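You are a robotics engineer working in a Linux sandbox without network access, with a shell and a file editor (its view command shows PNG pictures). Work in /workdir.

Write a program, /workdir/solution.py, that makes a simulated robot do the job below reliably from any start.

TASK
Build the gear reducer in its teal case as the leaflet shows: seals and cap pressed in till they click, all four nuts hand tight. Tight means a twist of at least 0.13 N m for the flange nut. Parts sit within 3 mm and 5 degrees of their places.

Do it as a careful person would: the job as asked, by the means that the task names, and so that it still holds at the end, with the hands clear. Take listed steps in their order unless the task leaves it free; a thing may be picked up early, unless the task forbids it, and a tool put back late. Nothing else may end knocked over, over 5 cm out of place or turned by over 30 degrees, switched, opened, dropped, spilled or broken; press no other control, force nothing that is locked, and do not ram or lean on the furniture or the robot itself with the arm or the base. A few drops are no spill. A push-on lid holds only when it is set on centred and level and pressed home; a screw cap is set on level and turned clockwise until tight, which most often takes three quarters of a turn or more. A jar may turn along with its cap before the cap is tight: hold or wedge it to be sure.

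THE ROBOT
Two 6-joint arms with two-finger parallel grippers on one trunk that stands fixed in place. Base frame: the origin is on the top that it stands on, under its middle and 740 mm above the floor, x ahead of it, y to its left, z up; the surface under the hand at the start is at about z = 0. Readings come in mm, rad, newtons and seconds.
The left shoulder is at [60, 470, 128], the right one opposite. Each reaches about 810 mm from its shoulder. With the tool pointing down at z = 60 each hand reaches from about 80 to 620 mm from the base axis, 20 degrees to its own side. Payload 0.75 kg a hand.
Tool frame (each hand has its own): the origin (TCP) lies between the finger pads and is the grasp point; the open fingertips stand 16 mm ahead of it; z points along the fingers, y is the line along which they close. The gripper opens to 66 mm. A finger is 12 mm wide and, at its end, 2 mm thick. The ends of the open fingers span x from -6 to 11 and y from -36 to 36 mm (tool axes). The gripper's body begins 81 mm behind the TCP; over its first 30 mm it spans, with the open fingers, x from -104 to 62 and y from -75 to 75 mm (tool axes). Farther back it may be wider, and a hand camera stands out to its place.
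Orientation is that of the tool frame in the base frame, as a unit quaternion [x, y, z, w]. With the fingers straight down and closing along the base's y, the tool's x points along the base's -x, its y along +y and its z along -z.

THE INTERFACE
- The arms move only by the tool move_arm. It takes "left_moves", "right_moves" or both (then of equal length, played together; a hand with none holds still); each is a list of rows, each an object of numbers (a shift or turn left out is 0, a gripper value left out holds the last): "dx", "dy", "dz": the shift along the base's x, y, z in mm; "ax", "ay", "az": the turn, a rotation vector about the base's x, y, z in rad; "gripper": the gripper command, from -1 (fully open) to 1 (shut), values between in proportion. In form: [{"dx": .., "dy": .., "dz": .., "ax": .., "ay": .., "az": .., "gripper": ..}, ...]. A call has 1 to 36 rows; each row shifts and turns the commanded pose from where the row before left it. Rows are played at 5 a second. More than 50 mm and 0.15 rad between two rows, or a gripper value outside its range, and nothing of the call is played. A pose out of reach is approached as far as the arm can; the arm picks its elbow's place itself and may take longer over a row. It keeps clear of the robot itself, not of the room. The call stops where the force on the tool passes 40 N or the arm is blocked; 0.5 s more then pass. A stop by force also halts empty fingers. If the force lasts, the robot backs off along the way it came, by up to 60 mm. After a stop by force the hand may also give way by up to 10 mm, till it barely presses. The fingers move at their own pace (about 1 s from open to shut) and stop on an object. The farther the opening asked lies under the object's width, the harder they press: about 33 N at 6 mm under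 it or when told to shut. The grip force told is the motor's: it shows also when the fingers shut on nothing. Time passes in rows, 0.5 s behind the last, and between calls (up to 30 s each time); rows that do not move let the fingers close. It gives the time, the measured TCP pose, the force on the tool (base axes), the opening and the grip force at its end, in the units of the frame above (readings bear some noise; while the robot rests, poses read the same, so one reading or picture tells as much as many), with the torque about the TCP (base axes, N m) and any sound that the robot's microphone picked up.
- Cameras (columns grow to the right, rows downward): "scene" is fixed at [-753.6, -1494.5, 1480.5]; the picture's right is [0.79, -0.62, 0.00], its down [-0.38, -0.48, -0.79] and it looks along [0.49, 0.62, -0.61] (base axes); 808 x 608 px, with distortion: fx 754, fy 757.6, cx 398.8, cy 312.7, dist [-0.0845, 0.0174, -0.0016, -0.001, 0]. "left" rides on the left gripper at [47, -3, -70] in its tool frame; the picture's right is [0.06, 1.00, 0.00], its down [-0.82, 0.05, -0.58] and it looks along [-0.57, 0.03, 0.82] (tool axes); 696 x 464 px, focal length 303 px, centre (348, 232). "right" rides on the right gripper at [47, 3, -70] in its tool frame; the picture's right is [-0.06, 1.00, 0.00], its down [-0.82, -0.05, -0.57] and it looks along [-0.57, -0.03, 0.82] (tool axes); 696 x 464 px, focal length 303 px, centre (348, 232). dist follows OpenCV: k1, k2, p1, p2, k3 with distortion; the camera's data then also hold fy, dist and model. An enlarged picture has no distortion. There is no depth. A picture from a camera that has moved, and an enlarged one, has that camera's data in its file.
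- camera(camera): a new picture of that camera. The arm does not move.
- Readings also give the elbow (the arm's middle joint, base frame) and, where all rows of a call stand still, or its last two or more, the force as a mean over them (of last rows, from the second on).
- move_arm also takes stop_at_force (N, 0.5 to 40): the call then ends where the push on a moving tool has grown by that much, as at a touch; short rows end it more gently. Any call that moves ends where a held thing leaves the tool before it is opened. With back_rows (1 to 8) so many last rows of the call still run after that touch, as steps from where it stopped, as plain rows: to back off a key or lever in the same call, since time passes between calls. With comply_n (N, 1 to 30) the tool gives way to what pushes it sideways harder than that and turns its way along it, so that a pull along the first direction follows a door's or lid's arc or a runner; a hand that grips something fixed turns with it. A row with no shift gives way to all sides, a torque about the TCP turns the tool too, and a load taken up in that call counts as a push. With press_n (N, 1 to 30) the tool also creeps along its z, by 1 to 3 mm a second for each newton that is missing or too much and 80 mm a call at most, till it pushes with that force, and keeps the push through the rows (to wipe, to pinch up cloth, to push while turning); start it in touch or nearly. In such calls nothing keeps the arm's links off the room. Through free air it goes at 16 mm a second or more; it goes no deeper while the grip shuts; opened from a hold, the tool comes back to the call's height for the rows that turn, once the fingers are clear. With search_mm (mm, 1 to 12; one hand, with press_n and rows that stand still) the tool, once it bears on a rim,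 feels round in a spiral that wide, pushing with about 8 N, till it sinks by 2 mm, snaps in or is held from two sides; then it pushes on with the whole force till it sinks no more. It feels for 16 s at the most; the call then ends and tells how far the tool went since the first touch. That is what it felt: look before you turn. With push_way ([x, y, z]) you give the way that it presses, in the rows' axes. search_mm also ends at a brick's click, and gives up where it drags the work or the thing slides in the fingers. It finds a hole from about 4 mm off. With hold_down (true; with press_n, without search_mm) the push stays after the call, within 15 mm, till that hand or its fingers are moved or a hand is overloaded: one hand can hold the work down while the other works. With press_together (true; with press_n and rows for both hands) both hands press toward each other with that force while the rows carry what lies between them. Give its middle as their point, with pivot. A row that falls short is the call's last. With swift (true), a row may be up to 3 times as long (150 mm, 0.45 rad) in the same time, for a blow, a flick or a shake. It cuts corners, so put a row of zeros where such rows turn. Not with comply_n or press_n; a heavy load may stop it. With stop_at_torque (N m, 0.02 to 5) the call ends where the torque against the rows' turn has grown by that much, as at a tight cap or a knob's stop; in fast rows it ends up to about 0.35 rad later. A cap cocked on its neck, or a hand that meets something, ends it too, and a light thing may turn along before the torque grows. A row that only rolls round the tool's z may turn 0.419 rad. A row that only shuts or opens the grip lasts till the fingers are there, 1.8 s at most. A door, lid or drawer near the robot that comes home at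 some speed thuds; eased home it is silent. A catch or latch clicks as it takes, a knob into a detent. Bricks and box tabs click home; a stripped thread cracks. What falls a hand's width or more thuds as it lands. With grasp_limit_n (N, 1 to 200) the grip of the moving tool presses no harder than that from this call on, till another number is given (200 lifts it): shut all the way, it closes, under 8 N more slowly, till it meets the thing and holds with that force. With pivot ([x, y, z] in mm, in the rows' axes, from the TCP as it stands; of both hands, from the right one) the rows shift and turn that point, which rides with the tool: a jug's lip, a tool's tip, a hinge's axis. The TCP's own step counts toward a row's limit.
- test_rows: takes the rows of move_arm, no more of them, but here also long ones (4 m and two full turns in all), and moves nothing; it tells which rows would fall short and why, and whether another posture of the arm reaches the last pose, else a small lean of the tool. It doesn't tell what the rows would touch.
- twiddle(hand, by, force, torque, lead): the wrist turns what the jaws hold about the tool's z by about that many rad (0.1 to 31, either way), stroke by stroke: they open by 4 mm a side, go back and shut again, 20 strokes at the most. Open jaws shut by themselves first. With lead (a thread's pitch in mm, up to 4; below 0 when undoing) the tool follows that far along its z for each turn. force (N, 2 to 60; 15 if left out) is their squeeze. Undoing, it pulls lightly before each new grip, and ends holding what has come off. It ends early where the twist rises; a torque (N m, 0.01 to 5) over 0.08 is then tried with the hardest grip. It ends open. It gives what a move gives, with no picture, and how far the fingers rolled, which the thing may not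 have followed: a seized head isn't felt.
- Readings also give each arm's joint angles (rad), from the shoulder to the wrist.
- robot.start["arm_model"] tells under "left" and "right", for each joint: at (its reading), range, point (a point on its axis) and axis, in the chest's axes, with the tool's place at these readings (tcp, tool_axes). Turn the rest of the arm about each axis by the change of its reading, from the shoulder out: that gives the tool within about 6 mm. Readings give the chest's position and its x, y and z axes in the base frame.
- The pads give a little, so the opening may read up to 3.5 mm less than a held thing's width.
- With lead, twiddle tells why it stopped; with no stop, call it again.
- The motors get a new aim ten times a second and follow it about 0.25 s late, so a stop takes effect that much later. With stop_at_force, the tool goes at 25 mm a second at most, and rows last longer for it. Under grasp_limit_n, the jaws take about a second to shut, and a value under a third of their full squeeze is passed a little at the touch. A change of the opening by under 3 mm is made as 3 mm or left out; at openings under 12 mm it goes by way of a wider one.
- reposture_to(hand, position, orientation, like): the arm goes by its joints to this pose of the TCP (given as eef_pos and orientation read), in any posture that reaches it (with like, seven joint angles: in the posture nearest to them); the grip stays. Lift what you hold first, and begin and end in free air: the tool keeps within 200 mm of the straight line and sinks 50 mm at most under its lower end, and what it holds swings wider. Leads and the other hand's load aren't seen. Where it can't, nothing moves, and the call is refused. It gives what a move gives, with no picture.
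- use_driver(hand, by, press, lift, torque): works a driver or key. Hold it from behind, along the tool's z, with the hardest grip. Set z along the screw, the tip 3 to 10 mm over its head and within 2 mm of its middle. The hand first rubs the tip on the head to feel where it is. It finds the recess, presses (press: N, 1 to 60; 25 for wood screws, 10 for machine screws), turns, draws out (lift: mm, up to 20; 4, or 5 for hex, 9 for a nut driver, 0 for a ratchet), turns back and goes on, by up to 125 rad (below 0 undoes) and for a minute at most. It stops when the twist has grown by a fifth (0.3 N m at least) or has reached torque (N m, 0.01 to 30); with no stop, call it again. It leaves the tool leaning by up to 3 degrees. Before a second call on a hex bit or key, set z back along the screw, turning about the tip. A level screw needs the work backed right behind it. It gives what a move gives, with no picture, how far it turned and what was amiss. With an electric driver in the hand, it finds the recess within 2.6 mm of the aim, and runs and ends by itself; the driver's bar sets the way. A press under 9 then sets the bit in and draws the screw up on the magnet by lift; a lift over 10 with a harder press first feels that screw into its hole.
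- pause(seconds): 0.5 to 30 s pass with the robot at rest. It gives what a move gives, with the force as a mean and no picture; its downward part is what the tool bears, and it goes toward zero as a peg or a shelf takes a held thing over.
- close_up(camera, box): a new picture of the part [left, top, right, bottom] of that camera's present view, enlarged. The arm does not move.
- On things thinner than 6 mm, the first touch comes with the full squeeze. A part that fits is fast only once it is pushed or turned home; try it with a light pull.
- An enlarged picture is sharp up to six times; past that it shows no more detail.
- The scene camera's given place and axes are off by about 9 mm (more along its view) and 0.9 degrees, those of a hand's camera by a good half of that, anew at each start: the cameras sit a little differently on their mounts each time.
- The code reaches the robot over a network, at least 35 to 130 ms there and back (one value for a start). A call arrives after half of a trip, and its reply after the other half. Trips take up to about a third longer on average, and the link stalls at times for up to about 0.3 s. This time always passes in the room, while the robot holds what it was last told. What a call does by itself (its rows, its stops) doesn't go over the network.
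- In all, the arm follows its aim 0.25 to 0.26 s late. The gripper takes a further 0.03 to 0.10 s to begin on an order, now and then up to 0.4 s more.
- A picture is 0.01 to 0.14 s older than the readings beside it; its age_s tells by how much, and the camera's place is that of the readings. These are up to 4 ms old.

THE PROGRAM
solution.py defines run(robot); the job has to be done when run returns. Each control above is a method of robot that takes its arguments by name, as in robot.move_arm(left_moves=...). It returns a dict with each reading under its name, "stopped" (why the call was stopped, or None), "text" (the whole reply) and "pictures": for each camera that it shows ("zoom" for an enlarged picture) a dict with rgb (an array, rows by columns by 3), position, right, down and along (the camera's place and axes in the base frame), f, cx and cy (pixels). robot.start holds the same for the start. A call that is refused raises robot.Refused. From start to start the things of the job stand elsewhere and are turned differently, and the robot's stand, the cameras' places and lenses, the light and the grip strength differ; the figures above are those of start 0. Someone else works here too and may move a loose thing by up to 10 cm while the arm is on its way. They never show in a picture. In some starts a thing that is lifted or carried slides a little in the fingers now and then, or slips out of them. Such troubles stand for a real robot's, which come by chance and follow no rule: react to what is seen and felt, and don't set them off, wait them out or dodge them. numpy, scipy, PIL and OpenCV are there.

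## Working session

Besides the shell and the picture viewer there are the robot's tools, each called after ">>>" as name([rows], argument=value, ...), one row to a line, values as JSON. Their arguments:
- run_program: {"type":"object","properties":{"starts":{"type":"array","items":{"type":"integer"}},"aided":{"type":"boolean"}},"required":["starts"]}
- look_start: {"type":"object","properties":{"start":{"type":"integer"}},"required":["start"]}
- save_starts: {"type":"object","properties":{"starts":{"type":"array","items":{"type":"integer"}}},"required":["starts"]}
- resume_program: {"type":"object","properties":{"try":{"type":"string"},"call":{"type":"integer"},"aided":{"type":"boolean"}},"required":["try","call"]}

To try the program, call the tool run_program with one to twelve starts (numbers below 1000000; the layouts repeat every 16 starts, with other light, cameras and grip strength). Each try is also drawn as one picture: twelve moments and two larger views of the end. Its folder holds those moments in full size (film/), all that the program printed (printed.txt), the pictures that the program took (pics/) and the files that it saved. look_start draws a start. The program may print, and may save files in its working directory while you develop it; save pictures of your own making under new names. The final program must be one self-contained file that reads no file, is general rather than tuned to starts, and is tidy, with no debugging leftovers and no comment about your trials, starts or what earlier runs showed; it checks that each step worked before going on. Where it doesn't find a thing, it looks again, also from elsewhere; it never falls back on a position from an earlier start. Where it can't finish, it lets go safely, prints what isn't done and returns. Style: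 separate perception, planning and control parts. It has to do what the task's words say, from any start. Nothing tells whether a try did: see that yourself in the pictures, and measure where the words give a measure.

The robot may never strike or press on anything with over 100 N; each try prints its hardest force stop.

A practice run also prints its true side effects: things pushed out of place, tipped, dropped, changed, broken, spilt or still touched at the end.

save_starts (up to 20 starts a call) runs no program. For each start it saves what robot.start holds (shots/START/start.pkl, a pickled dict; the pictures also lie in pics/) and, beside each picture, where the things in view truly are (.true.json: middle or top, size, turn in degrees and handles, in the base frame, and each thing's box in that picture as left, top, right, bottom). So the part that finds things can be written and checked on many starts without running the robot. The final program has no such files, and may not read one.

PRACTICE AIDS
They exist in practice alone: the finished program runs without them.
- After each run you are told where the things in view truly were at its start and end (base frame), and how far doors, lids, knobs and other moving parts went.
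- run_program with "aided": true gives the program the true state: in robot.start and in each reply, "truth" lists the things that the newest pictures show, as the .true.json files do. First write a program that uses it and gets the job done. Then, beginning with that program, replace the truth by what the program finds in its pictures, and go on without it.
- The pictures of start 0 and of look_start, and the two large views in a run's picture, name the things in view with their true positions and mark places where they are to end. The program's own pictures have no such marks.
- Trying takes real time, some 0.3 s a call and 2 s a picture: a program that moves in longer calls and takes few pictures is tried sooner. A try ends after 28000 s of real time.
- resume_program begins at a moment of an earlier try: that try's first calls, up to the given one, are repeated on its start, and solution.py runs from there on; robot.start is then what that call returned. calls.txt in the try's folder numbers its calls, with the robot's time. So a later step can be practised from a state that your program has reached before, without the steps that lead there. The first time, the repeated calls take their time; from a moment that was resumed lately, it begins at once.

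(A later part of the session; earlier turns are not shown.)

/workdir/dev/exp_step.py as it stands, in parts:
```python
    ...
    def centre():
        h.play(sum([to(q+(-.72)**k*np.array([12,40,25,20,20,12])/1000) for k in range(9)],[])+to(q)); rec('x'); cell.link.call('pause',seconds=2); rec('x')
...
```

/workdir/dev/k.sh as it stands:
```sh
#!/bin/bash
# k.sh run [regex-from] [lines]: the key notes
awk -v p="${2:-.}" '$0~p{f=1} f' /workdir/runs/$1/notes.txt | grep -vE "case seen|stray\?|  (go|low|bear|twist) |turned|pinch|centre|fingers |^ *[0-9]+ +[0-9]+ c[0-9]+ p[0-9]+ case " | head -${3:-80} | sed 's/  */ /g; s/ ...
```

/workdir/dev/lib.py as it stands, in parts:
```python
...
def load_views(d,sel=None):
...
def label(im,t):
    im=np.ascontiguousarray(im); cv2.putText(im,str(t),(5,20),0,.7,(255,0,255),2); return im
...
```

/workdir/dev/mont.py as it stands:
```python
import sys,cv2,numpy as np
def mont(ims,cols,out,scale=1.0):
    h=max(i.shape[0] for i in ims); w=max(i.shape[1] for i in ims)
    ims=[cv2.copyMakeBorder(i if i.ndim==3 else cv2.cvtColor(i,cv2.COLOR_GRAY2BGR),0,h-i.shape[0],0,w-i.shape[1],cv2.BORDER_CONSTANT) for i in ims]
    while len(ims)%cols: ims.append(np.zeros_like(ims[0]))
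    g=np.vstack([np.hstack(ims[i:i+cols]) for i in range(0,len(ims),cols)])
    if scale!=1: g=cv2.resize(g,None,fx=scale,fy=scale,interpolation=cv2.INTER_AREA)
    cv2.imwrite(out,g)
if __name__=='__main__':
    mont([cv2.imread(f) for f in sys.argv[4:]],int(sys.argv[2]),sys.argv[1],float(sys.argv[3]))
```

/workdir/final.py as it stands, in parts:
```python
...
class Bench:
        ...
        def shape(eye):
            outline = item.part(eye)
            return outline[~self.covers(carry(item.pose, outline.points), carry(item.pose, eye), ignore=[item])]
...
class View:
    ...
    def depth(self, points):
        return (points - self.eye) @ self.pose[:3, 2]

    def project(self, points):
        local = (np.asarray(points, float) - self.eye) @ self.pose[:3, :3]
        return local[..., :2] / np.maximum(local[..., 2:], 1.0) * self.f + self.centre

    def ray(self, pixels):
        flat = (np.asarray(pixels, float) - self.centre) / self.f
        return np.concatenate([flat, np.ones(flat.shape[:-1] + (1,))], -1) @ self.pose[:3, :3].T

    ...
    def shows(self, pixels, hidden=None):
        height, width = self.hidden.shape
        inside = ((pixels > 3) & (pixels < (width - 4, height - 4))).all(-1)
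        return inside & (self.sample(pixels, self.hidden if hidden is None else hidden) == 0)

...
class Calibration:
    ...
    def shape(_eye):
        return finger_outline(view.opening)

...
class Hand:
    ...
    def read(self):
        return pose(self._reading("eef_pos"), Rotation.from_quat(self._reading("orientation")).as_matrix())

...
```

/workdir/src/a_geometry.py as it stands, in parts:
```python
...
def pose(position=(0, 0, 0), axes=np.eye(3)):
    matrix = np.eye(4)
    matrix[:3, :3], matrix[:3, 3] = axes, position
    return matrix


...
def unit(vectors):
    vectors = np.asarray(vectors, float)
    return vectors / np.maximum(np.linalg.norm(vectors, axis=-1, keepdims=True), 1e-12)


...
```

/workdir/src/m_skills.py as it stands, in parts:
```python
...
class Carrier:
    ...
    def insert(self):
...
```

```bash
cd /workdir; dev/k.sh 056_start1021 "CHECKPOINT pinion's bearing in the cover" 60 420; grep STOCK runs/056_start1021/notes.txt | cut -c1-1200 | head -2
```

```text
c671 p249 CHECKPOINT pinion's bearing in the cover 671
c671 p249 TROUBLE Missing('no small bearing is within reach')
c711 p275 STOCK [('cap', [308.0, -307.0, -0.0], [1.0, 0.78]), ('large seal', [568.0, -333.0, -0.0], [0.96, 0.91]), ('small seal', [381.0, -265.0, -1.0], [0.99, 0.94]), ('nut', [226.0, 45.0, -0.0], [0.96, 0.8]), ('nut', [161.0, -1.0, 0.0], [0.9, 0.84]), ('nut', [204.0, -340.0, -0.0], [0.89, 0.8]), ('nut', [313.0, -199.0, -0.0], [0.88, 0.83])]
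c715 p277 INSPECT small bearing 0.53 59 [-5.46 8.04 39. 0.94 -1.76 0. ]
c719 p279 INSPECT small bearing 0.54 61 [-5.57 8.27 40.12 0.35 0.13 0. ]
c719 p279 PLAN small bearing [347.87 39.69 115.65] left 0.0 [ 0. 0. 300. 300.] 39 True
c722 p280 sight small bearing 0.47 [ 0.08 1.02 -1.53 0.8 0.49 0. ]
c725 p281 sight small bearing 0.52 [-0.12 0.78 -4.53 0.12 0.73 0.01]
c730 p281 at grasp [ 0.24 1.18 -3.34 0.46 -0.03 -0.23]
c731 p281 gripped 0.0 35.0
c737 p283 INSPECT small bearing 0.54 61 [-5.93 8.4 40.39 0.63 0.16 0. ]
c737 p283 PLAN small bearing [347.52 39.88 115.91] left 0.0 [ 0. 0. 300. 300.] 39 True
c740 p284 sight small bearing 0.47 [ 0.13 0.08 -2.86 -0.05 1.28 0.01]
c743 p285 sight small bearing 0.47 [ 0.36 0.35 -3.33 0.05 1.14 0. ]
c748 p285 at grasp [-0.96 0.15 -3.35 -0.17 -0.21 -0.33]
c749 p285 gripped 10.8 35.0
c755 p287 INSPECT small bearing 0.56 63 [-5.5 8.65 39.95 0.09 0.57 -0. ]
c755 p287 PLAN small bearing [347.96 40.08 115.48] left 0.0 [ 0. 0. 300. 300.] 39 True
c758 p288 sight small bearing 0.46 [-0.32 0.53 -1.2 1.5 1.38 0.01]
c761 p289 sight small bearing 0.51 [ 0.33 -0.57 -3.15 -0.5 -0.08 0.01]
c768 p289 at grasp [ 0.61 1.03 -0.09 0.32 0.53 0.19]
c769 p289 gripped 0.0 35.0
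c775 p291 INSPECT small bearing 0.51 58 [-5.39 8.19 40.16 0.32 0.06 0. ]
c775 p291 PLAN small bearing [348.06 39.64 115.68] left 0.0 [ 0. 0. 300. 300.] 39 True
c778 p292 sight small bearing 0.49 [-0.51 0.45 -1.39 1.39 2.49 -0.01]
c781 p293 sight small bearing 0.49 [ 0.1 -0.04 -3.48 0.02 -0.53 -0.01]
c787 p293 at grasp [-1.91 -0.31 -1.22 0.04 0.57 -0.03]
c788 p293 gripped 9.0 35.0
c794 p295 INSPECT small bearing 0.52 59 [-5.21 7.93 40.64 -0.53 -0.4 -0. ]
c794 p295 PLAN small bearing [348.25 39.41 116.15] left 0.0 [ 0. 0. 300. 300.] 39 True
c797 p296 sight small bearing 0.41 [ 0.57 0.72 0.78 -12.77 -17.94 -0.01]
c797 p296 TROUBLE Missing('the small bearing is not where it was')
c837 p322 STOCK [('cap', [308.0, -307.0, 0.0], [0.99, 0.8]), ('large seal', [566.0, -332.0, -1.0], [0.98, 0.95]), ('small seal', [382.0, -263.0, -0.0], [0.99, 0.96]), ('nut', [160.0, -1.0, 0.0], [0.97, 0.78]), ('nut', [204.0, -339.0, 0.0], [0.96, 0.8]), ('nut', [225.0, 45.0, -0.0], [0.94, 0.83]), ('nut', [314.0, -199.0, -0.0], [0.84, 0.83])]
c841 p324 INSPECT small bearing 0.26 30 [-0.1 -0.04 3.1 1.78 -1.22 0. ]
c846 p326 INSPECT small bearing 0.4 46 [-0.45 -0.25 11.49 10.87 -1.18 0.01]
c850 p328 INSPECT small bearing 0.58 66 [ 4.19 9.33 39.96 -0.26 -0.51 0. ]
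c854 p330 INSPECT small bearing 0.52 59 [-6.01 8.69 39.67 0.15 0.38 -0. ]
c854 p330 GAVE UP Hopeless('the small bearing could not be fitted')
 235   75 c80 p44 STOCK [('cover', [420.0, 257.0, -1.0], [0.99, 0.84]), ('gasket', [251.0, 352.0, 10.0], [1.0, 0.97]), ('wheel', [111.0, 106.0, 1.0], [0.72, 0.68]), ('cap', [308.0, -307.0, -0.0], [0.99, 0.84]), ('large bearing', [179.0, -253.0, -1.0], [0.99, 0.98]), ('large bearing', [422.0, -470.0, -1.0], [0.98, 0.92]), ('small bearing', [174.0, -80.0, -1.0], [0.99, 0.92]), ('small bearing', [237.0, -80.0, -1.0], [0.99, 0.94]), ('small bearing', [86.0, -59.0, -1.0], [0.99, 0.97]), ('small bearing', [460.0, -110.0, -1.0], [0.93, 0.88]), ('large seal', [568.0, -332.0, -1.0], [0.97, 0.94]), ('small seal', [381.0, -264.0, -1.0], [0.99, 0.89]), ('layshaft', [315.0, -426.0, -1.0], [0.92, 0.82]), ('hollow shaft', [454.0, 75.0, -1.0], [0.92, 0.86]), ('input pinion', [172.0, -406.0, -0.0], [0.91, 0.78]), ('sleeve', [225.0, 139.0, -0.0], [0.96, 0.65]), ('nut', [160.0, -1.0, -0.0], [0.94, 0.8]), ('nut', [227.0, 44.0, -0.0], [0.94, 0.81]), ('nut', [204.0, -339.0, -0.0], [0.93, 0.78]), ('nut', [310.0, -201.0, -0.0], [0.89, 0.81])]
 549  233 c182 p90 STOCK [('cover', [420.0, 257.0, -0.0], [0.98, 0.84]), ('gasket', [251.0, 352.0, 11.0], [1.0, 0.97]), ('wheel', [111.0, 106.0, 1.0], [0.81, 0.7]), ('cap', [308.0, -307.0, -0.0], [0.98, 0.88]), ('large bearing', [178.0, -253.0, -0.0], [0.98, 0.98]), ('small bearing', [238.0, -80.0, -1.0], [0.99, 0.95]), ('small bearing', [460.0, -110.0, -1.0], [0.93, 0.88]), ('large seal', [567.0, -332.0, -1.0], [0.96, 0.91]), ('small seal', [382.0, -263.0, -0.0], [1.0, 0.84]), ('layshaft', [315.0, -425.0, 0.0], [0.95, 0.83]), ('hollow shaft', [454.0, 74.0, -1.0], [0.9, 0.84]), ('input pinion', [172.0, -406.0, -0.0],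 [0.91, 0.86]), ('sleeve', [224.0, 140.0, -1.0], [0.94, 0.68]), ('nut', [204.0, -341.0, 0.0], [0.95, 0.81]), ('nut', [227.0, 44.0, 0.0], [0.94, 0.81]), ('nut', [160.0, -1.0, -0.0], [0.92, 0.82]), ('nut', [313.0, -199.0, -0.0], [0.91, 0.84])]
```

```bash
cd /workdir; dev/k.sh 056_start1021 "CHECKPOINT layshaft's bearing in the case" 26 150; grep -c thud runs/056_start1021/notes.txt; cat dev/show.py | head -30; cat > dev/t_chart.py <<'EOF'
exec(open('/workdir/dev/lib.py').read())
d=sys.argv[1]; a,b=map(int,sys.argv[2].split('-'))
V=load_views(d,lambda e:a<=e['n']<=b and e.get('wide'))
C,S=np.array([-100.,-650]),(1300,850)
tot,w=np.zeros(S+(3,),np.float32),np.zeros(S,np.float32)+1e-9
for view in V:
    pixels = np.stack(np.meshgrid(*(np.arange(0, size) for size in view.hidden.shape[::-1])), -1)
    W=(view.shows(pixels) * np.maximum(-unit(view.ray(pixels))[..., 2], 0) ** 20).astype(np.float32)
    lens = np.array([[view.f, 0, view.centre[0]], [0, view.f, view.centre[1]], [0, 0, 1]])
    warp = lens @ view.pose[:3, :3].T @ np.c_[X, Y, np.r_[C,8] - view.eye]
    both=cv2.warpPerspective(np.dstack([view.rgb*W[...,None],W]).astype(np.float32),warp,S[::-1],flags=cv2.INTER_LINEAR | cv2.WARP_INVERSE_MAP)
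    tot+=both[...,:3]; w+=both[...,3]
im=(tot/w[...,None]).astype(np.uint8)[...,::-1]
im=np.ascontiguousarray(im.transpose(1,0,2)[::-1,::-1])
cv2.imwrite('/workdir/pics/a.png',im); print(len(V))
EOF
rm -f pics/a.png; python dev/t_chart.py 056_start1021 250-275
```

```text
c110 p54 CHECKPOINT layshaft's bearing in the case 110
c110 p54 PLAN small bearing [173.76 -80.2 -0.97] right 0.0 [ 0. 0. 70. 0.] 37 True
c113 p55 sight small bearing 0.81 [-0.62 0.07 0.13 0.03 -0.01 -0. ]
c116 p56 sight small bearing 0.81 [ 0.01 -0.06 0.23 0.04 -0.02 -0. ]
c119 p56 at grasp [-0.68 -1.82 0.37 -0.18 0.01 -0. ]
c120 p56 gripped 33.6 35.0
c122 p57 in hand 0.83 110 [-0.46 0.36 0.39 -0.15 -1.24 -0.13] [-2.42 0.36 0.88 -0.13 -1.51 -0.13]
c124 p58 in hand 0.82 109 [-0.65 -0.21 0.3 0.04 -0.64 0.09] [-3.07 0.14 1.18 -0.08 -2.14 -0.04]
c127 p60 in hand 0.87 115 [-0.05 -0.36 -0.17 -0.06 -0.35 0.18] [-3.13 -0.22 1.02 -0.14 -2.5 0.14]
c132 p61 ENTERED 0
c138 p63 INSPECT small bearing 0.76 114 [-0.14 0.3 -0.22 -0.73 0.42 0. ]
c138 p63 CHECKPOINT pinion's bearing in the case 138
c138 p63 PLAN small bearing [ 85.92 -59.31 -1.16] left 6 [0. 0. 0. 0.] 28 True
c142 p64 sight small bearing 0.01 [-8.38 7.41 0.04 -0. 0. 0. ]
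c142 p64 TROUBLE Missing('the small bearing is not where it was')
c182 p90 STOCK [('cover', [420.0, 257.0, -0.0], [0.98, 0.84]), ('gasket', [251.0, 352.0, 11.0], [1.0, 0.97]), ('wheel', [111.0, 106.0, 1.0], [0.81, 0.
c186 p92 INSPECT small bearing 0.24 36 [-0.25 -0.16 -2.23 2.68 -2.46 0. ]
c190 p94 INSPECT small bearing 0.23 35 [-0.14 -0.33 -2.34 3.74 -0.52 -0. ]
c194 p96 INSPECT small bearing 0.19 29 [ 0.01 -0.06 -2.01 -0.71 -6.22 0. ]
c218 p110 INSPECT small bearing 0.57 85 [ 4.38 -4.37 -1.8 -3.35 2.27 0.16]
c222 p112 INSPECT small bearing 0.73 109 [ 7.1 -3.27 -9.87 -3.88 -1.98 0.12]
c226 p114 INSPECT small bearing 0.46 69 [ 0.99 0.92 -1.65 14.2 -18.94 -0.01]
c230 p116 INSPECT small bearing 0.52 78 [-0.09 -0.34 -5.53 2.16 -2. -0.01]
c234 p118 INSPECT small bearing 0.46 69 [ 0.09 0.61 -2.51 5.7 -19.75 -0.25]
c238 p120 INSPECT small bearing 0.57 86 [ 2.15 0.29 -2.71 -0.43 -0.35 0.03]
c242 p122 INSPECT small bearing 0.64 96 [ 2.88 0.03 -4.09 -2.47 -3.34 0.16]
0
# usage: show.py run regex(n or tag) cols scale [raw]
exec(open('/workdir/dev/lib.py').read())
import re,os
d,pat,cols=sys.argv[1],sys.argv[2],int(sys.argv[3])
if '-' in pat and pat.replace('-','').replace(',','').isdigit():
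    pat='|'.join(str(n) for r in pat.split(',') for n in range(int(r.split('-')[0]),int(r.split('-')[-1])+1))
pat=pat.replace(',','|')
fits={}
if os.path.exists(f'/workdir/runs/{d}/fits.pkl') and len(sys.argv)<6:
    with open(f'/workdir/runs/{d}/fits.pkl','rb') as f:
        while True:
            try: e=pickle.load(f)
            except EOFError: break
            o=fits.setdefault(e[0],{})
            if e[1] not in o or e[2]>o[e[1]][2]: o[e[1]]=e
ims=[]
for v in load_views(d,lambda e:re.fullmatch(pat,str(e['n'])) or re.fullmatch(pat,e['tag'])):
    im=np.ascontiguousarray(v.rgb[...,::-1]); t=''
    for k,e in enumerate(fits.get(v.e['n'],{}).values()):
        t+=' %.2f'%e[3]
        for u in e[5]: cv2.circle(im,tuple((u*16).astype(int)),18,[(255,0,255),(0,255,255),(0,255,0),(255,255,0)][k%4],-1,cv2.LINE_AA,4)
    ims.append(label(im,f"{v.e['n']} {v.e['tag']}{t}"))
mont(ims,cols,'/workdir/pics/a.png',float(sys.argv[4]) if len(sys.argv)>4 else 1); print(len(ims))
13
```

View /workdir/pics/a.png

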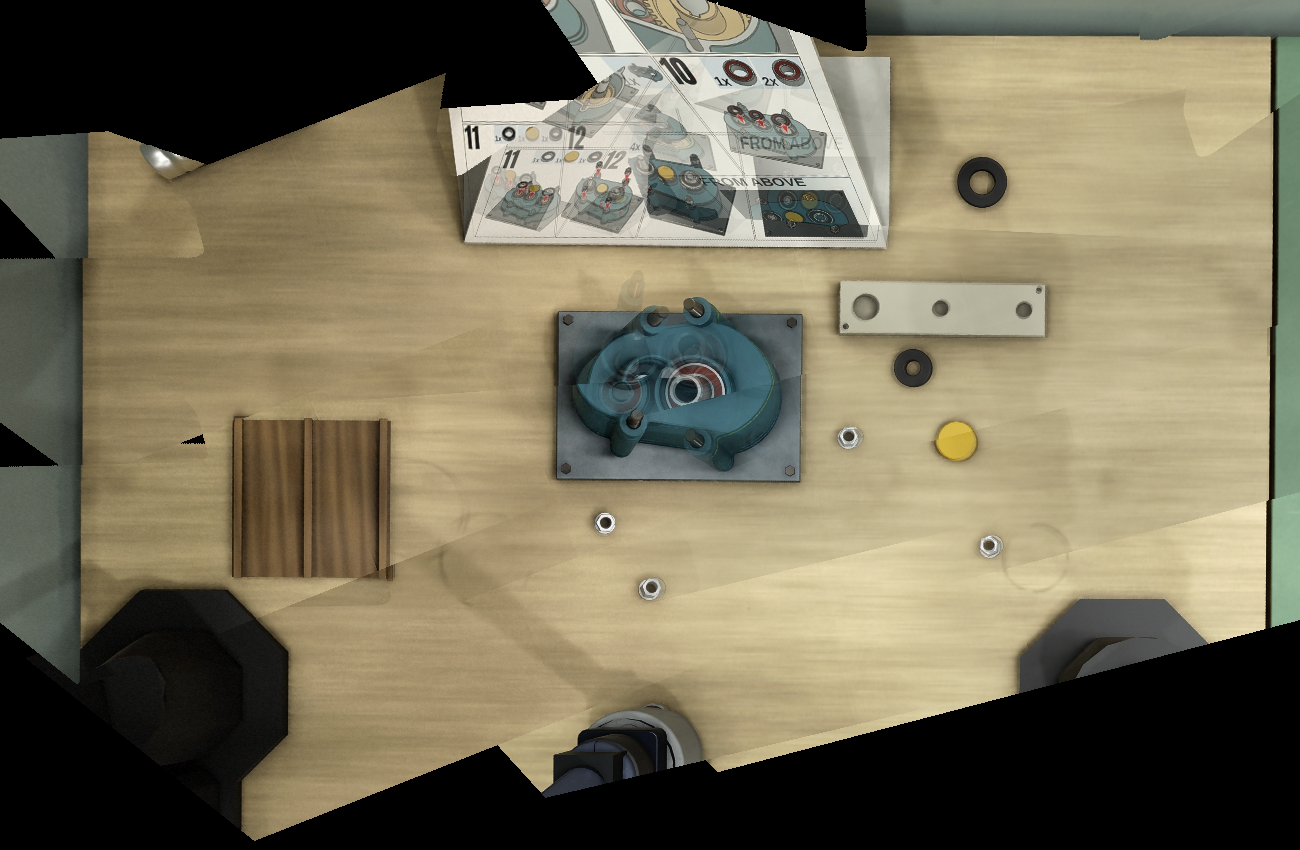

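```bash
cd /workdir; awk '/ c194 /{f=1} f' runs/056_start1021/notes.txt | grep -v "case seen\|  go \|  low " | cut -c12-170 | head -60; grep -n -i "someone\|moved" runs/056_start1021/replies.txt runs/056_start1021/printed.txt | head; ls runs/056_start1021/film
```

```text
194 p96 INSPECT small bearing 0.19 29 [ 0.01 -0.06 -2.01 -0.71 -6.22  0.  ]
213 p108 stray? 0.96 [0.92 1.   1.  ] [-0.  0. 25.] 6
213 p108 stray? 0.91 [0.88 0.85 0.83] [-115.  -63.   10.] 4
213 p108 stray? 0.89 [0.61 0.59 0.72] [101. -89.  16.] 5
213 p108 stray? 0.82 [0.73 0.59 0.67] [ 1.  1. 31.] 10
213 p108 stray? 0.82 [0. 0. 0.] [ 33. -27.  42.] 72
213 p108 stray? 0.81 [0. 0. 0.] [ 31. -11.  42.] 72
213 p108 stray? 0.81 [0.   0.   0.41] [ 37. -41.  42.] 74
213 p108 stray? 0.79 [0.4  0.64 0.14] [-3.  2. 37.] 12
218 p110 INSPECT small bearing 0.57 85 [ 4.38 -4.37 -1.8  -3.35  2.27  0.16]
222 p112 INSPECT small bearing 0.73 109 [ 7.1  -3.27 -9.87 -3.88 -1.98  0.12]
226 p114 INSPECT small bearing 0.46 69 [  0.99   0.92  -1.65  14.2  -18.94  -0.01]
230 p116 INSPECT small bearing 0.52 78 [-0.09 -0.34 -5.53  2.16 -2.   -0.01]
234 p118 INSPECT small bearing 0.46 69 [  0.09   0.61  -2.51   5.7  -19.75  -0.25]
234 p118 stray? 0.91 [0.87 0.84 0.83] [-115.  -63.   10.] 4
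234 p118 stray? 0.76 [0.72 0.09 0.11] [-119.  -64.   20.] 14
234 p118 stray? 0.59 [0.09 0.14 0.21] [-114.  -57.   19.] 12
234 p118 stray? 0.57 [0.09 0.11 0.1 ] [-121.  -69.   14.] 4
234 p118 stray? 0.54 [0.09 0.11 0.13] [-122.  -62.   16.] 9
234 p118 stray? 0.45 [0.   0.13 0.24] [-34. -41.  42.] 83
234 p118 stray? 0.43 [0.24 0.41 0.12] [-29.  -1.  41.] 96
234 p118 stray? 0.43 [0.29 0.1  0.  ] [-25.   7.  42.] 83
234 p118 stray? 0.48 [0.59 0.13 0.59] [-218.  122.   31.] 67
234 p118 stray? 0.41 [0.15 0.21 0.18] [-30.   1.  42.] 84
234 p118 stray? 0.41 [0.25 0.12 0.25] [-28.   7.  42.] 96
234 p118 stray? 0.91 [0.81 0.75 0.73] [105. -93.  13.] 6
234 p118 stray? 0.91 [0.93 1.   1.  ] [-0.  0. 25.] 6
234 p118 stray? 0.76 [0.55 0.69 0.51] [ 2. -2. 34.] 10
234 p118 stray? 0.69 [0.13 0.14 0.08] [-3.  5. 35.] 10
234 p118 stray? 0.68 [0.17 0.13 0.14] [ 100. -100.   16.] 6
234 p118 stray? 0.53 [0.04 0.41 0.34] [-16. -90.  43.] 58
234 p118 stray? 0.51 [0.   0.   0.24] [ 34. -50.  42.] 84
234 p118 stray? 0.51 [0.6  0.33 0.88] [ 12. -93.  42.] 74
238 p120 INSPECT small bearing 0.57 86 [ 2.15  0.29 -2.71 -0.43 -0.35  0.03]
242 p122 INSPECT small bearing 0.64 96 [ 2.88  0.03 -4.09 -2.47 -3.34  0.16]
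246 p124 INSPECT small bearing 0.53 79 [ 1.28  2.16 -2.3   0.37  0.97 -0.03]
250 p126 INSPECT small bearing 0.53 79 [-3.8   0.15 -2.72  0.08  0.91 -0.06]
254 p128 INSPECT small bearing 0.53 80 [-0.9  -0.03 -2.66  4.04 -4.39 -0.03]
258 p130 INSPECT small bearing 0.5 75 [-4.9   1.9  -4.29 -1.6   1.84 -0.18]
258 p130 stray? 0.85 [0.59 0.67 0.41] [-2.  2. 35.] 13
258 p130 stray? 0.77 [0.86 0.99 0.56] [-0.  1. 26.] 7
258 p130 stray? 0.77 [0.33 0.49 0.15] [-3.  1. 36.] 10
258 p130 stray? 0.73 [0.49 0.37 0.59] [ 2. -0. 34.] 25
258 p130 stray? 0.69 [0.17 0.59 0.17] [ 3. -3. 38.] 10
258 p130 stray? 0.64 [0.15 0.15 0.09] [-3. 13. 37.] 12
258 p130 stray? 0.58 [0.15 0.13 0.09] [-3.  6. 37.] 22
258 p130 stray? 0.56 [0.41 0.   0.3 ] [-4. 68. 42.] 83
262 p132 INSPECT small bearing 0.49 74 [ 0.35 -0.85 -5.11  6.36  3.83  0.15]
266 p134 INSPECT small bearing 0.45 67 [-0.   -0.07 -4.96 22.97 11.06  0.03]
270 p136 INSPECT small bearing 0.43 64 [-1.4  -1.56 -2.87 -0.67 -0.42 -0.02]
274 p138 INSPECT small bearing 0.41 62 [  0.3   -0.11  -3.99   0.68 -26.62  -0.85]
278 p140 INSPECT small bearing 0.46 69 [-0.71  0.49 -1.62  9.79 -4.19  0.08]
282 p142 INSPECT small bearing 0.43 65 [ -1.41   1.36  -3.18  -4.49 -26.07  -0.6 ]
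282 p142 PLAN small bearing [237.72 -80.28  -1.09] left 6 [  0.   0. 210.   0.] 27 True
286 p143 sight small bearing 0.83 [-0.84 -1.17 -0.11 -0.05 -0.02  0.01]
289 p144 sight small bearing 0.8 [ 0.1  -0.25 -0.03 -0.05  0.04 -0.01]
296 p144 at grasp [ 0.08  1.05  1.1  -0.27 -0.19 -0.25]
297 p144 gripped 11.5 12.917151540799107
299 p145 in hand 0.78 66 [-0.73  0.01 -0.93 -0.09 -1.5   0.04] [-1.4  -0.05  0.86  0.35 -1.5  -0.2 ]
301 p146 in hand 0.74 64 [ 0.6   0.35  0.12 -0.09 -0.81 -0.17] [-0.8   0.3   0.98  0.26 -2.31 -0.36]
00_0s.png
01_25s.png
02_65s.png
03_126s.png
04_176s.png
05_233s.png
06_378s.png
07_485s.png
08_663s.png
09_825s.png
10_1073s.png
11_1136s.png
```

View /workdir/runs/056_start1021/film.png

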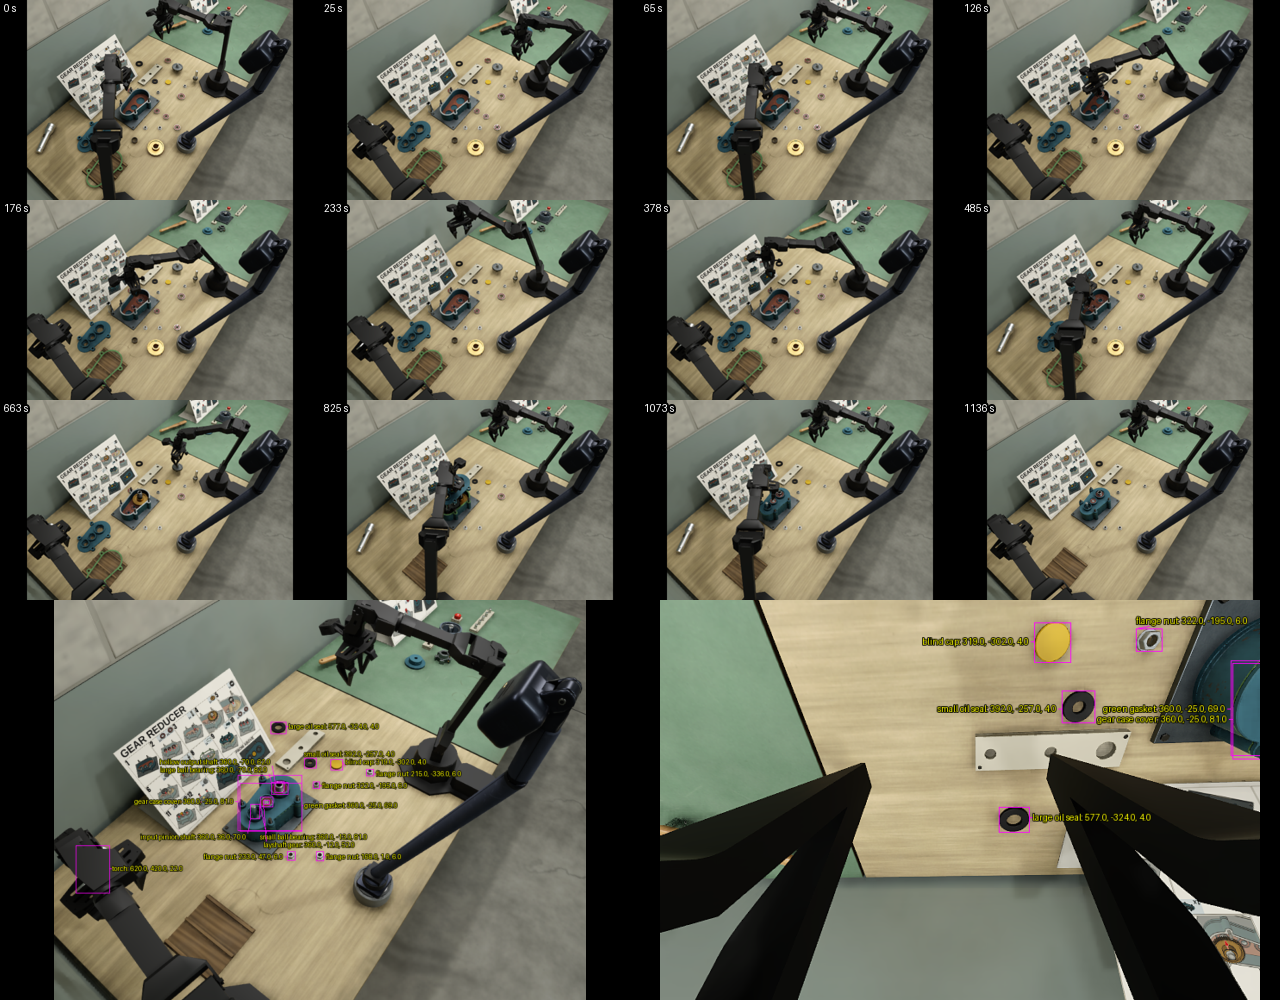

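```bash
cd /workdir; rm -f pics/a.png; python - <<'EOF'
import cv2,glob,sys
sys.path.insert(0,'dev')
from mont import mont
ims=[]
for f in sorted(glob.glob('runs/056_start1021/film/*.png'))[2:]:
    im=cv2.imread(f); h,w=im.shape[:2]
    c=im[int(h*.42):int(h*.85),int(w*.42):int(w*.85)].copy(); c=cv2.resize(c,(420,316),interpolation=cv2.INTER_CUBIC); cv2.putText(c,f[-10:],(5,20),0,.6,(255,0,255),2); ims.append(c)
mont(ims,4,'pics/a.png',1)
EOF
grep -E "PLAN small bearing|TROUBLE|INSPECT small bearing 0.[7-9]" runs/056_start1021/notes.txt | cut -c1-130 | head -12
```

```text
 320  142 c110 p54 PLAN small bearing [173.76 -80.2   -0.97] right 0.0 [ 0.  0. 70.  0.] 37 True
 352  177 c138 p63 INSPECT small bearing 0.76 114 [-0.14  0.3  -0.22 -0.73  0.42  0.  ]
 435  177 c138 p63 PLAN small bearing [ 85.92 -59.31  -1.16] left 6 [0. 0. 0. 0.] 28 True
 448  202 c142 p64 TROUBLE Missing('the small bearing is not where it was')
 654  332 c222 p112 INSPECT small bearing 0.73 109 [ 7.1  -3.27 -9.87 -3.88 -1.98  0.12]
 964  444 c282 p142 PLAN small bearing [237.72 -80.28  -1.09] left 6 [  0.   0. 210.   0.] 27 True
 999  499 c315 p152 INSPECT small bearing 0.7 105 [  3.94  -2.65   0.65 -14.33 -20.98  -0.01]
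1015  518 c327 p155 INSPECT small bearing 0.73 110 [ 0.19 -0.18 -0.87 -1.04  2.7  -0.  ]
1371  891 c629 p237 PLAN small bearing [ 460.05 -109.73   -0.73] right 0.0 [  4.   0. 180.  60.] 32 True
1418  928 c659 p246 INSPECT small bearing 0.81 117 [ 0.49  0.4   5.47 -7.45 -5.2   0.01]
1444  944 c671 p249 INSPECT small bearing 0.8 120 [ 0.66  1.41 -1.78  3.04 -1.39 -0.  ]
1444  944 c671 p249 TROUBLE Missing('no small bearing is within reach')
```

View /workdir/pics/a.png

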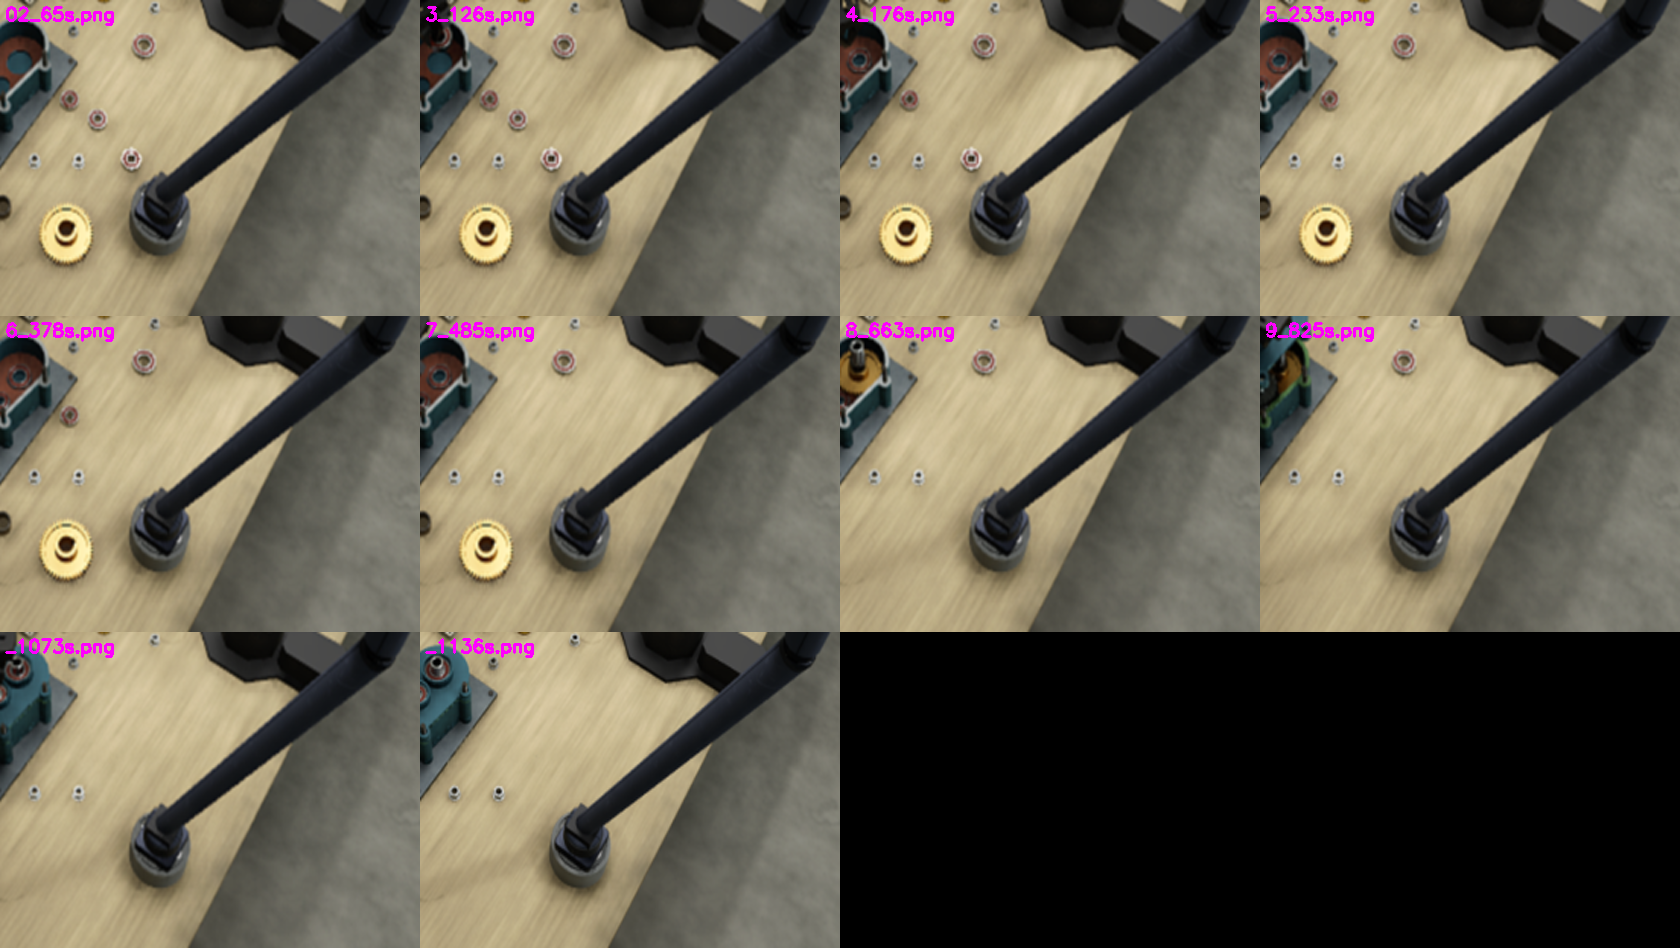

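```bash
cd /workdir; rm -f pics/a.png; cat > dev/t_at.py <<'EOF'
exec(open('/workdir/dev/lib.py').read())
d=sys.argv[1]; P=np.array(eval(sys.argv[2]),float); R=float(sys.argv[3]); a,b=map(int,sys.argv[4].split('-'))
ims=[]
for v in load_views(d,lambda e:a<=e['n']<=b):
    px=v.project(P); h,w=v.rgb.shape[:2]
    if v.depth(P)>10 and -50<px[0]<w+50 and -50<px[1]<h+50:
        r=R*v.f/v.depth(P); M=np.float32([[200/r,0,200-px[0]*200/r],[0,200/r,200-px[1]*200/r]])
        ims.append(label(cv2.warpAffine(v.rgb[...,::-1],M,(400,400),flags=cv2.INTER_CUBIC),v.e['n']))
mont(ims[:12],4,'/workdir/pics/a.png',1); print(len(ims))
EOF
python dev/t_at.py 056_start1021 "[30,-50,5]" 110 1-330
```

```text
16
```

View /workdir/pics/a.png

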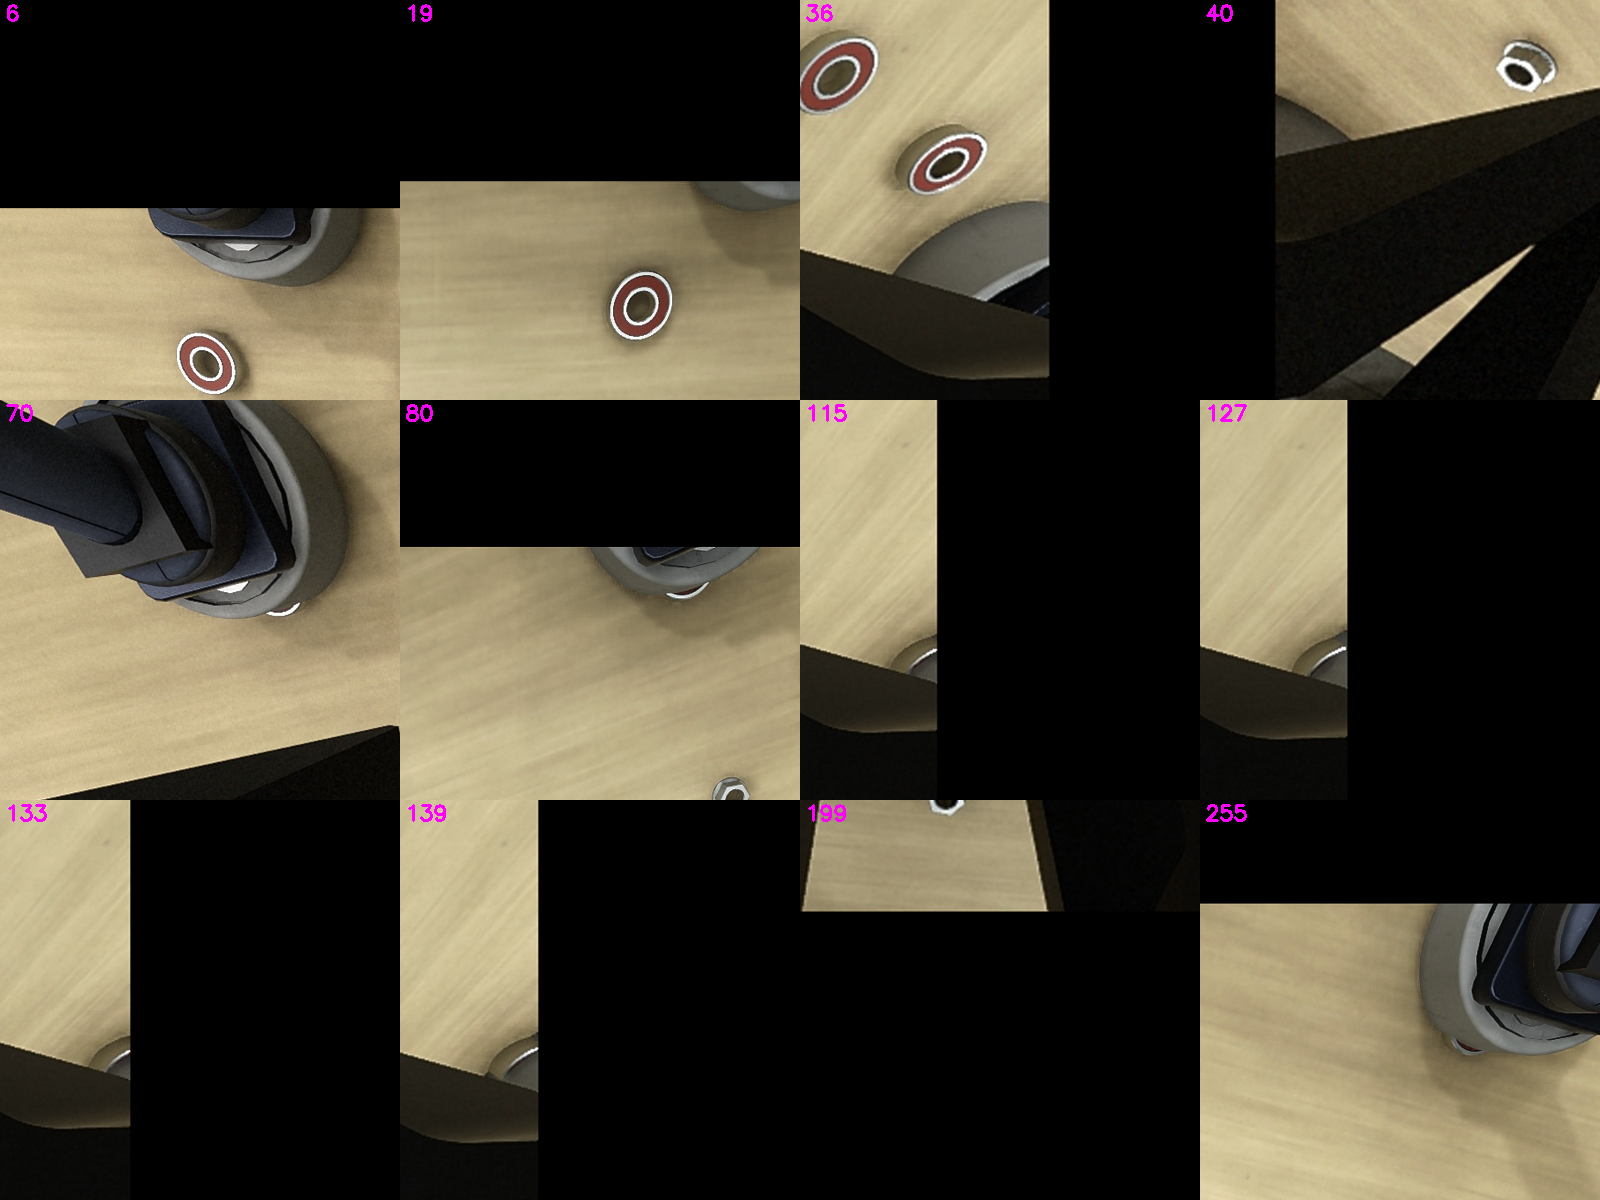

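```bash
cd /workdir; rm -f pics/a.png; python dev/show.py 056_start1018 174-179 3 0.75 raw; for d in runs/04[58]* runs/05[016]*; do echo $d $(awk '/CHECKPOINT gasket/{f=1} /CHECKPOINT cover/{f=0} f' $d/notes.txt | grep centre | awk '{printf "%.1f@%.0f ", $7, $8}') $(awk '/CHECKPOINT gasket/{f=1} /CHECKPOINT cover/{f=0} f' $d/notes.txt | grep PLAN | awk '{print $(NF-6), $(NF-7), $(NF-8)}' | grep -o 'left\|right'); done
```

```text
6
runs/045_start32 1.4@35 2.0@35 1.1@40 1.1@35 1.0@39 1.5@38 1.1@34 left
runs/045_start33 1.1@37 1.3@37 1.7@40 0.6@37 left
runs/045_start36
runs/045_start39 1.1@36 0.9@37 0.4@36 left
runs/045_start43 1.1@36 2.0@37 1.9@35 2.5@33 1.6@35 1.5@37 2.2@35 1.0@34 left
runs/045_start44 1.9@40 3.0@37 1.1@34 1.2@40 0.4@33 left
runs/045_start46 0.9@34 1.2@37 1.9@38 2.2@40 0.8@42 2.3@39 3.0@37 1.9@39 2.1@33 1.0@40 2.4@34 1.8@37 1.3@37 left
runs/045_start47
runs/048_start36 0.3@40 left
runs/048_start46 2.8@39 1.7@33 1.9@36 1.5@36 1.9@35 2.4@37 0.5@39 left
runs/048_start47 3.3@37 0.9@37 1.8@39 1.1@38 1.2@36 1.5@37 0.8@38 left
runs/048_start48 2.6@35 0.6@35 left
runs/048_start49 2.0@38 2.2@35 2.1@35 1.0@38 1.2@42 3.3@34 1.8@35 1.8@33 1.7@35 1.9@37 0.9@36 left
runs/048_start50 1.3@39 2.0@37 0.9@35 left
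runs/048_start51 0.9@43 1.5@35 0.8@38 left
runs/048_start53
runs/048_start54
runs/048_start56 0.8@33 left
runs/050_start38 0.4@34 left
runs/050_start53 1.4@41 0.5@40 left
runs/050_start54 0.6@33 left
runs/050_start55 2.0@45 1.9@37 1.8@35 1.3@39 0.5@43 0.4@37 left
runs/050_start57
runs/050_start58 0.7@39 left
runs/050_start59 0.9@36 1.6@34 2.2@34 1.3@36 1.1@37 2.1@38 1.1@39 2.1@35 1.8@37 1.7@35 1.0@42 2.7@36 1.7@35 1.1@36 left
runs/050_start60 1.1@41 2.0@35 2.0@34 0.6@36 left
runs/050_start61 0.9@41 2.9@35 1.0@40 2.3@33 0.8@31 left
runs/050_start67 1.3@39 1.2@42 1.0@35 9.6@28 left
runs/051_start1008 1.2@38 1.1@36 1.2@39 0.8@34 left
runs/051_start1009 1.6@33 0.8@36 left
runs/051_start1010 1.7@40 1.9@40 2.6@35 1.0@39 1.0@38 left
runs/051_start1011 1.2@38 1.7@39 0.5@38 left
runs/051_start1012
runs/051_start1013 2.4@39 0.8@42 1.7@36 1.4@35 1.3@33 1.8@36 1.8@38 0.8@35 left
runs/051_start1014 0.5@38 left
runs/051_start1015 0.9@37 2.2@36 1.1@35 0.8@36 left
runs/056_start1016 1.3@38 3.2@32 1.2@36 0.3@35 left
runs/056_start1017 1.3@38 1.0@38 0.9@42 1.6@38 0.8@36 left
runs/056_start1018 1.2@41 3.7@33 2.4@37 2.6@28 2.2@34 0.3@31 left
runs/056_start1019 0.9@36 1.5@33 1.5@32 1.7@32 0.7@34 left
runs/056_start1020 0.7@37 left
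runs/056_start1021 0.9@38 2.0@37 1.7@40 0.9@33 left
runs/056_start1022 1.0@33 0.5@41 left
runs/056_start1023 1.3@40 0.8@42 1.7@38 1.7@39 2.7@35 0.7@38 left
runs/056_start1024 0.9@36 0.6@39 left
runs/056_start1025 0.7@37 left
runs/056_start1026 2.3@38 1.1@43 1.6@45 2.3@34 0.4@37 left
runs/056_start1027 0.6@37 left
```

View /workdir/pics/a.png

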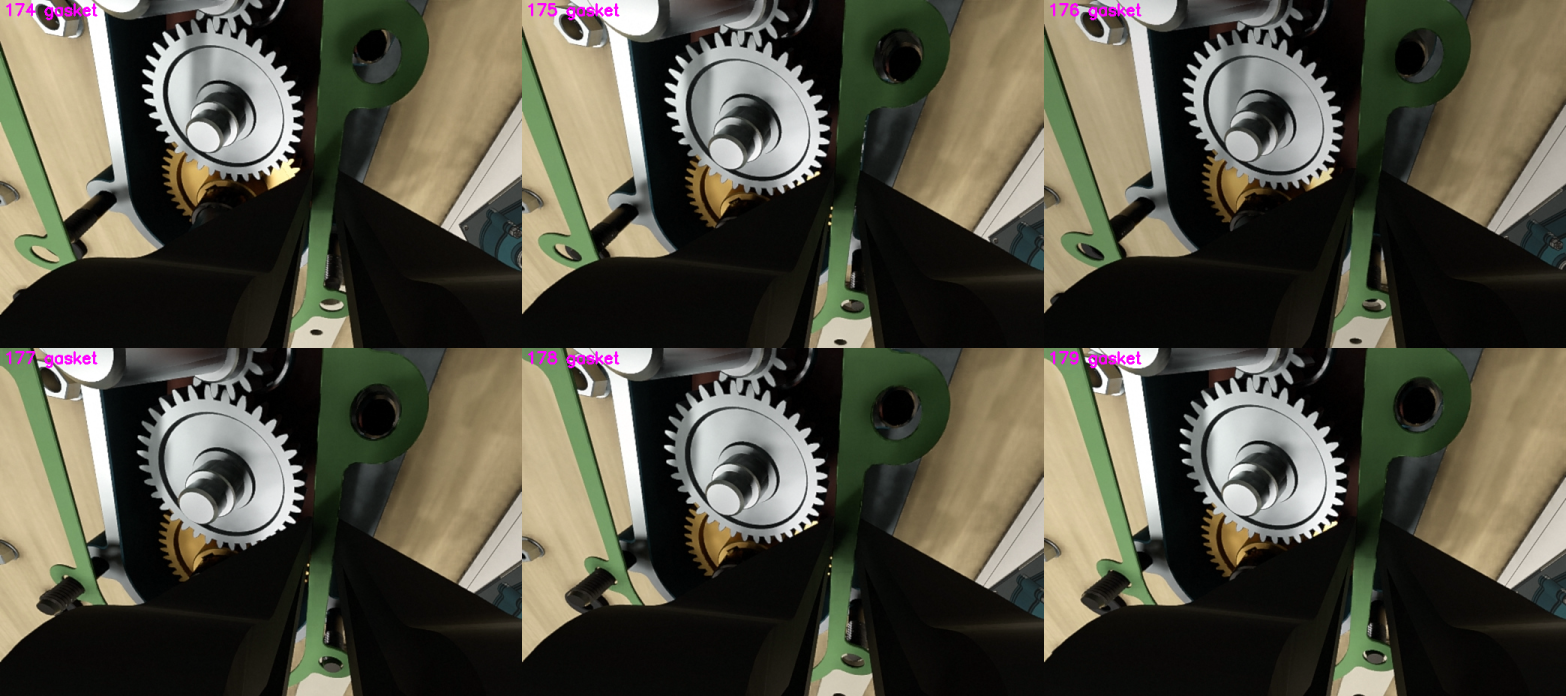

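```bash
cd /workdir; cp solution.py /tmp/dev056.py; printf 'def run(robot):\n    print(robot.start["clock"])\n' > solution.py; sed -n '466,471p' runs/056_start1018/calls.txt | cut -c1-120; cat runs/05[016]*/notes.txt runs/048*/notes.txt | grep "clings" | awk '{print $6}' | sort -n | uniq -c | tr '\n' ' '; rm -f pics/a.png; python dev/show.py 056_start1018 70-73 2 0.8
```

```text
466 643.4 s move_arm
467 643.5 s close_up
468 645.1 s move_arm
469 646.5 s move_arm
470 646.6 s close_up
471 648.8 s move_arm
      1 0.08       2 0.11       6 0.12       5 0.13       5 0.14       6 0.15       3 0.16       1 0.17       3 0.18       3 0.19       4 0.2       4 0.21       4 0.22       3 0.23       5 0.25       3 0.26       1 0.27       2 0.28       3 0.29       2 0.3       1 0.31       3 0.32       2 0.33       1 0.39       1 0.42       2 0.45       1 0.46       1 0.47       1 0.52       1 0.53       1 0.56       1 0.6       1 0.64       1 0.66       1 0.71       2 0.79       1 0.8       1 0.87 4
```

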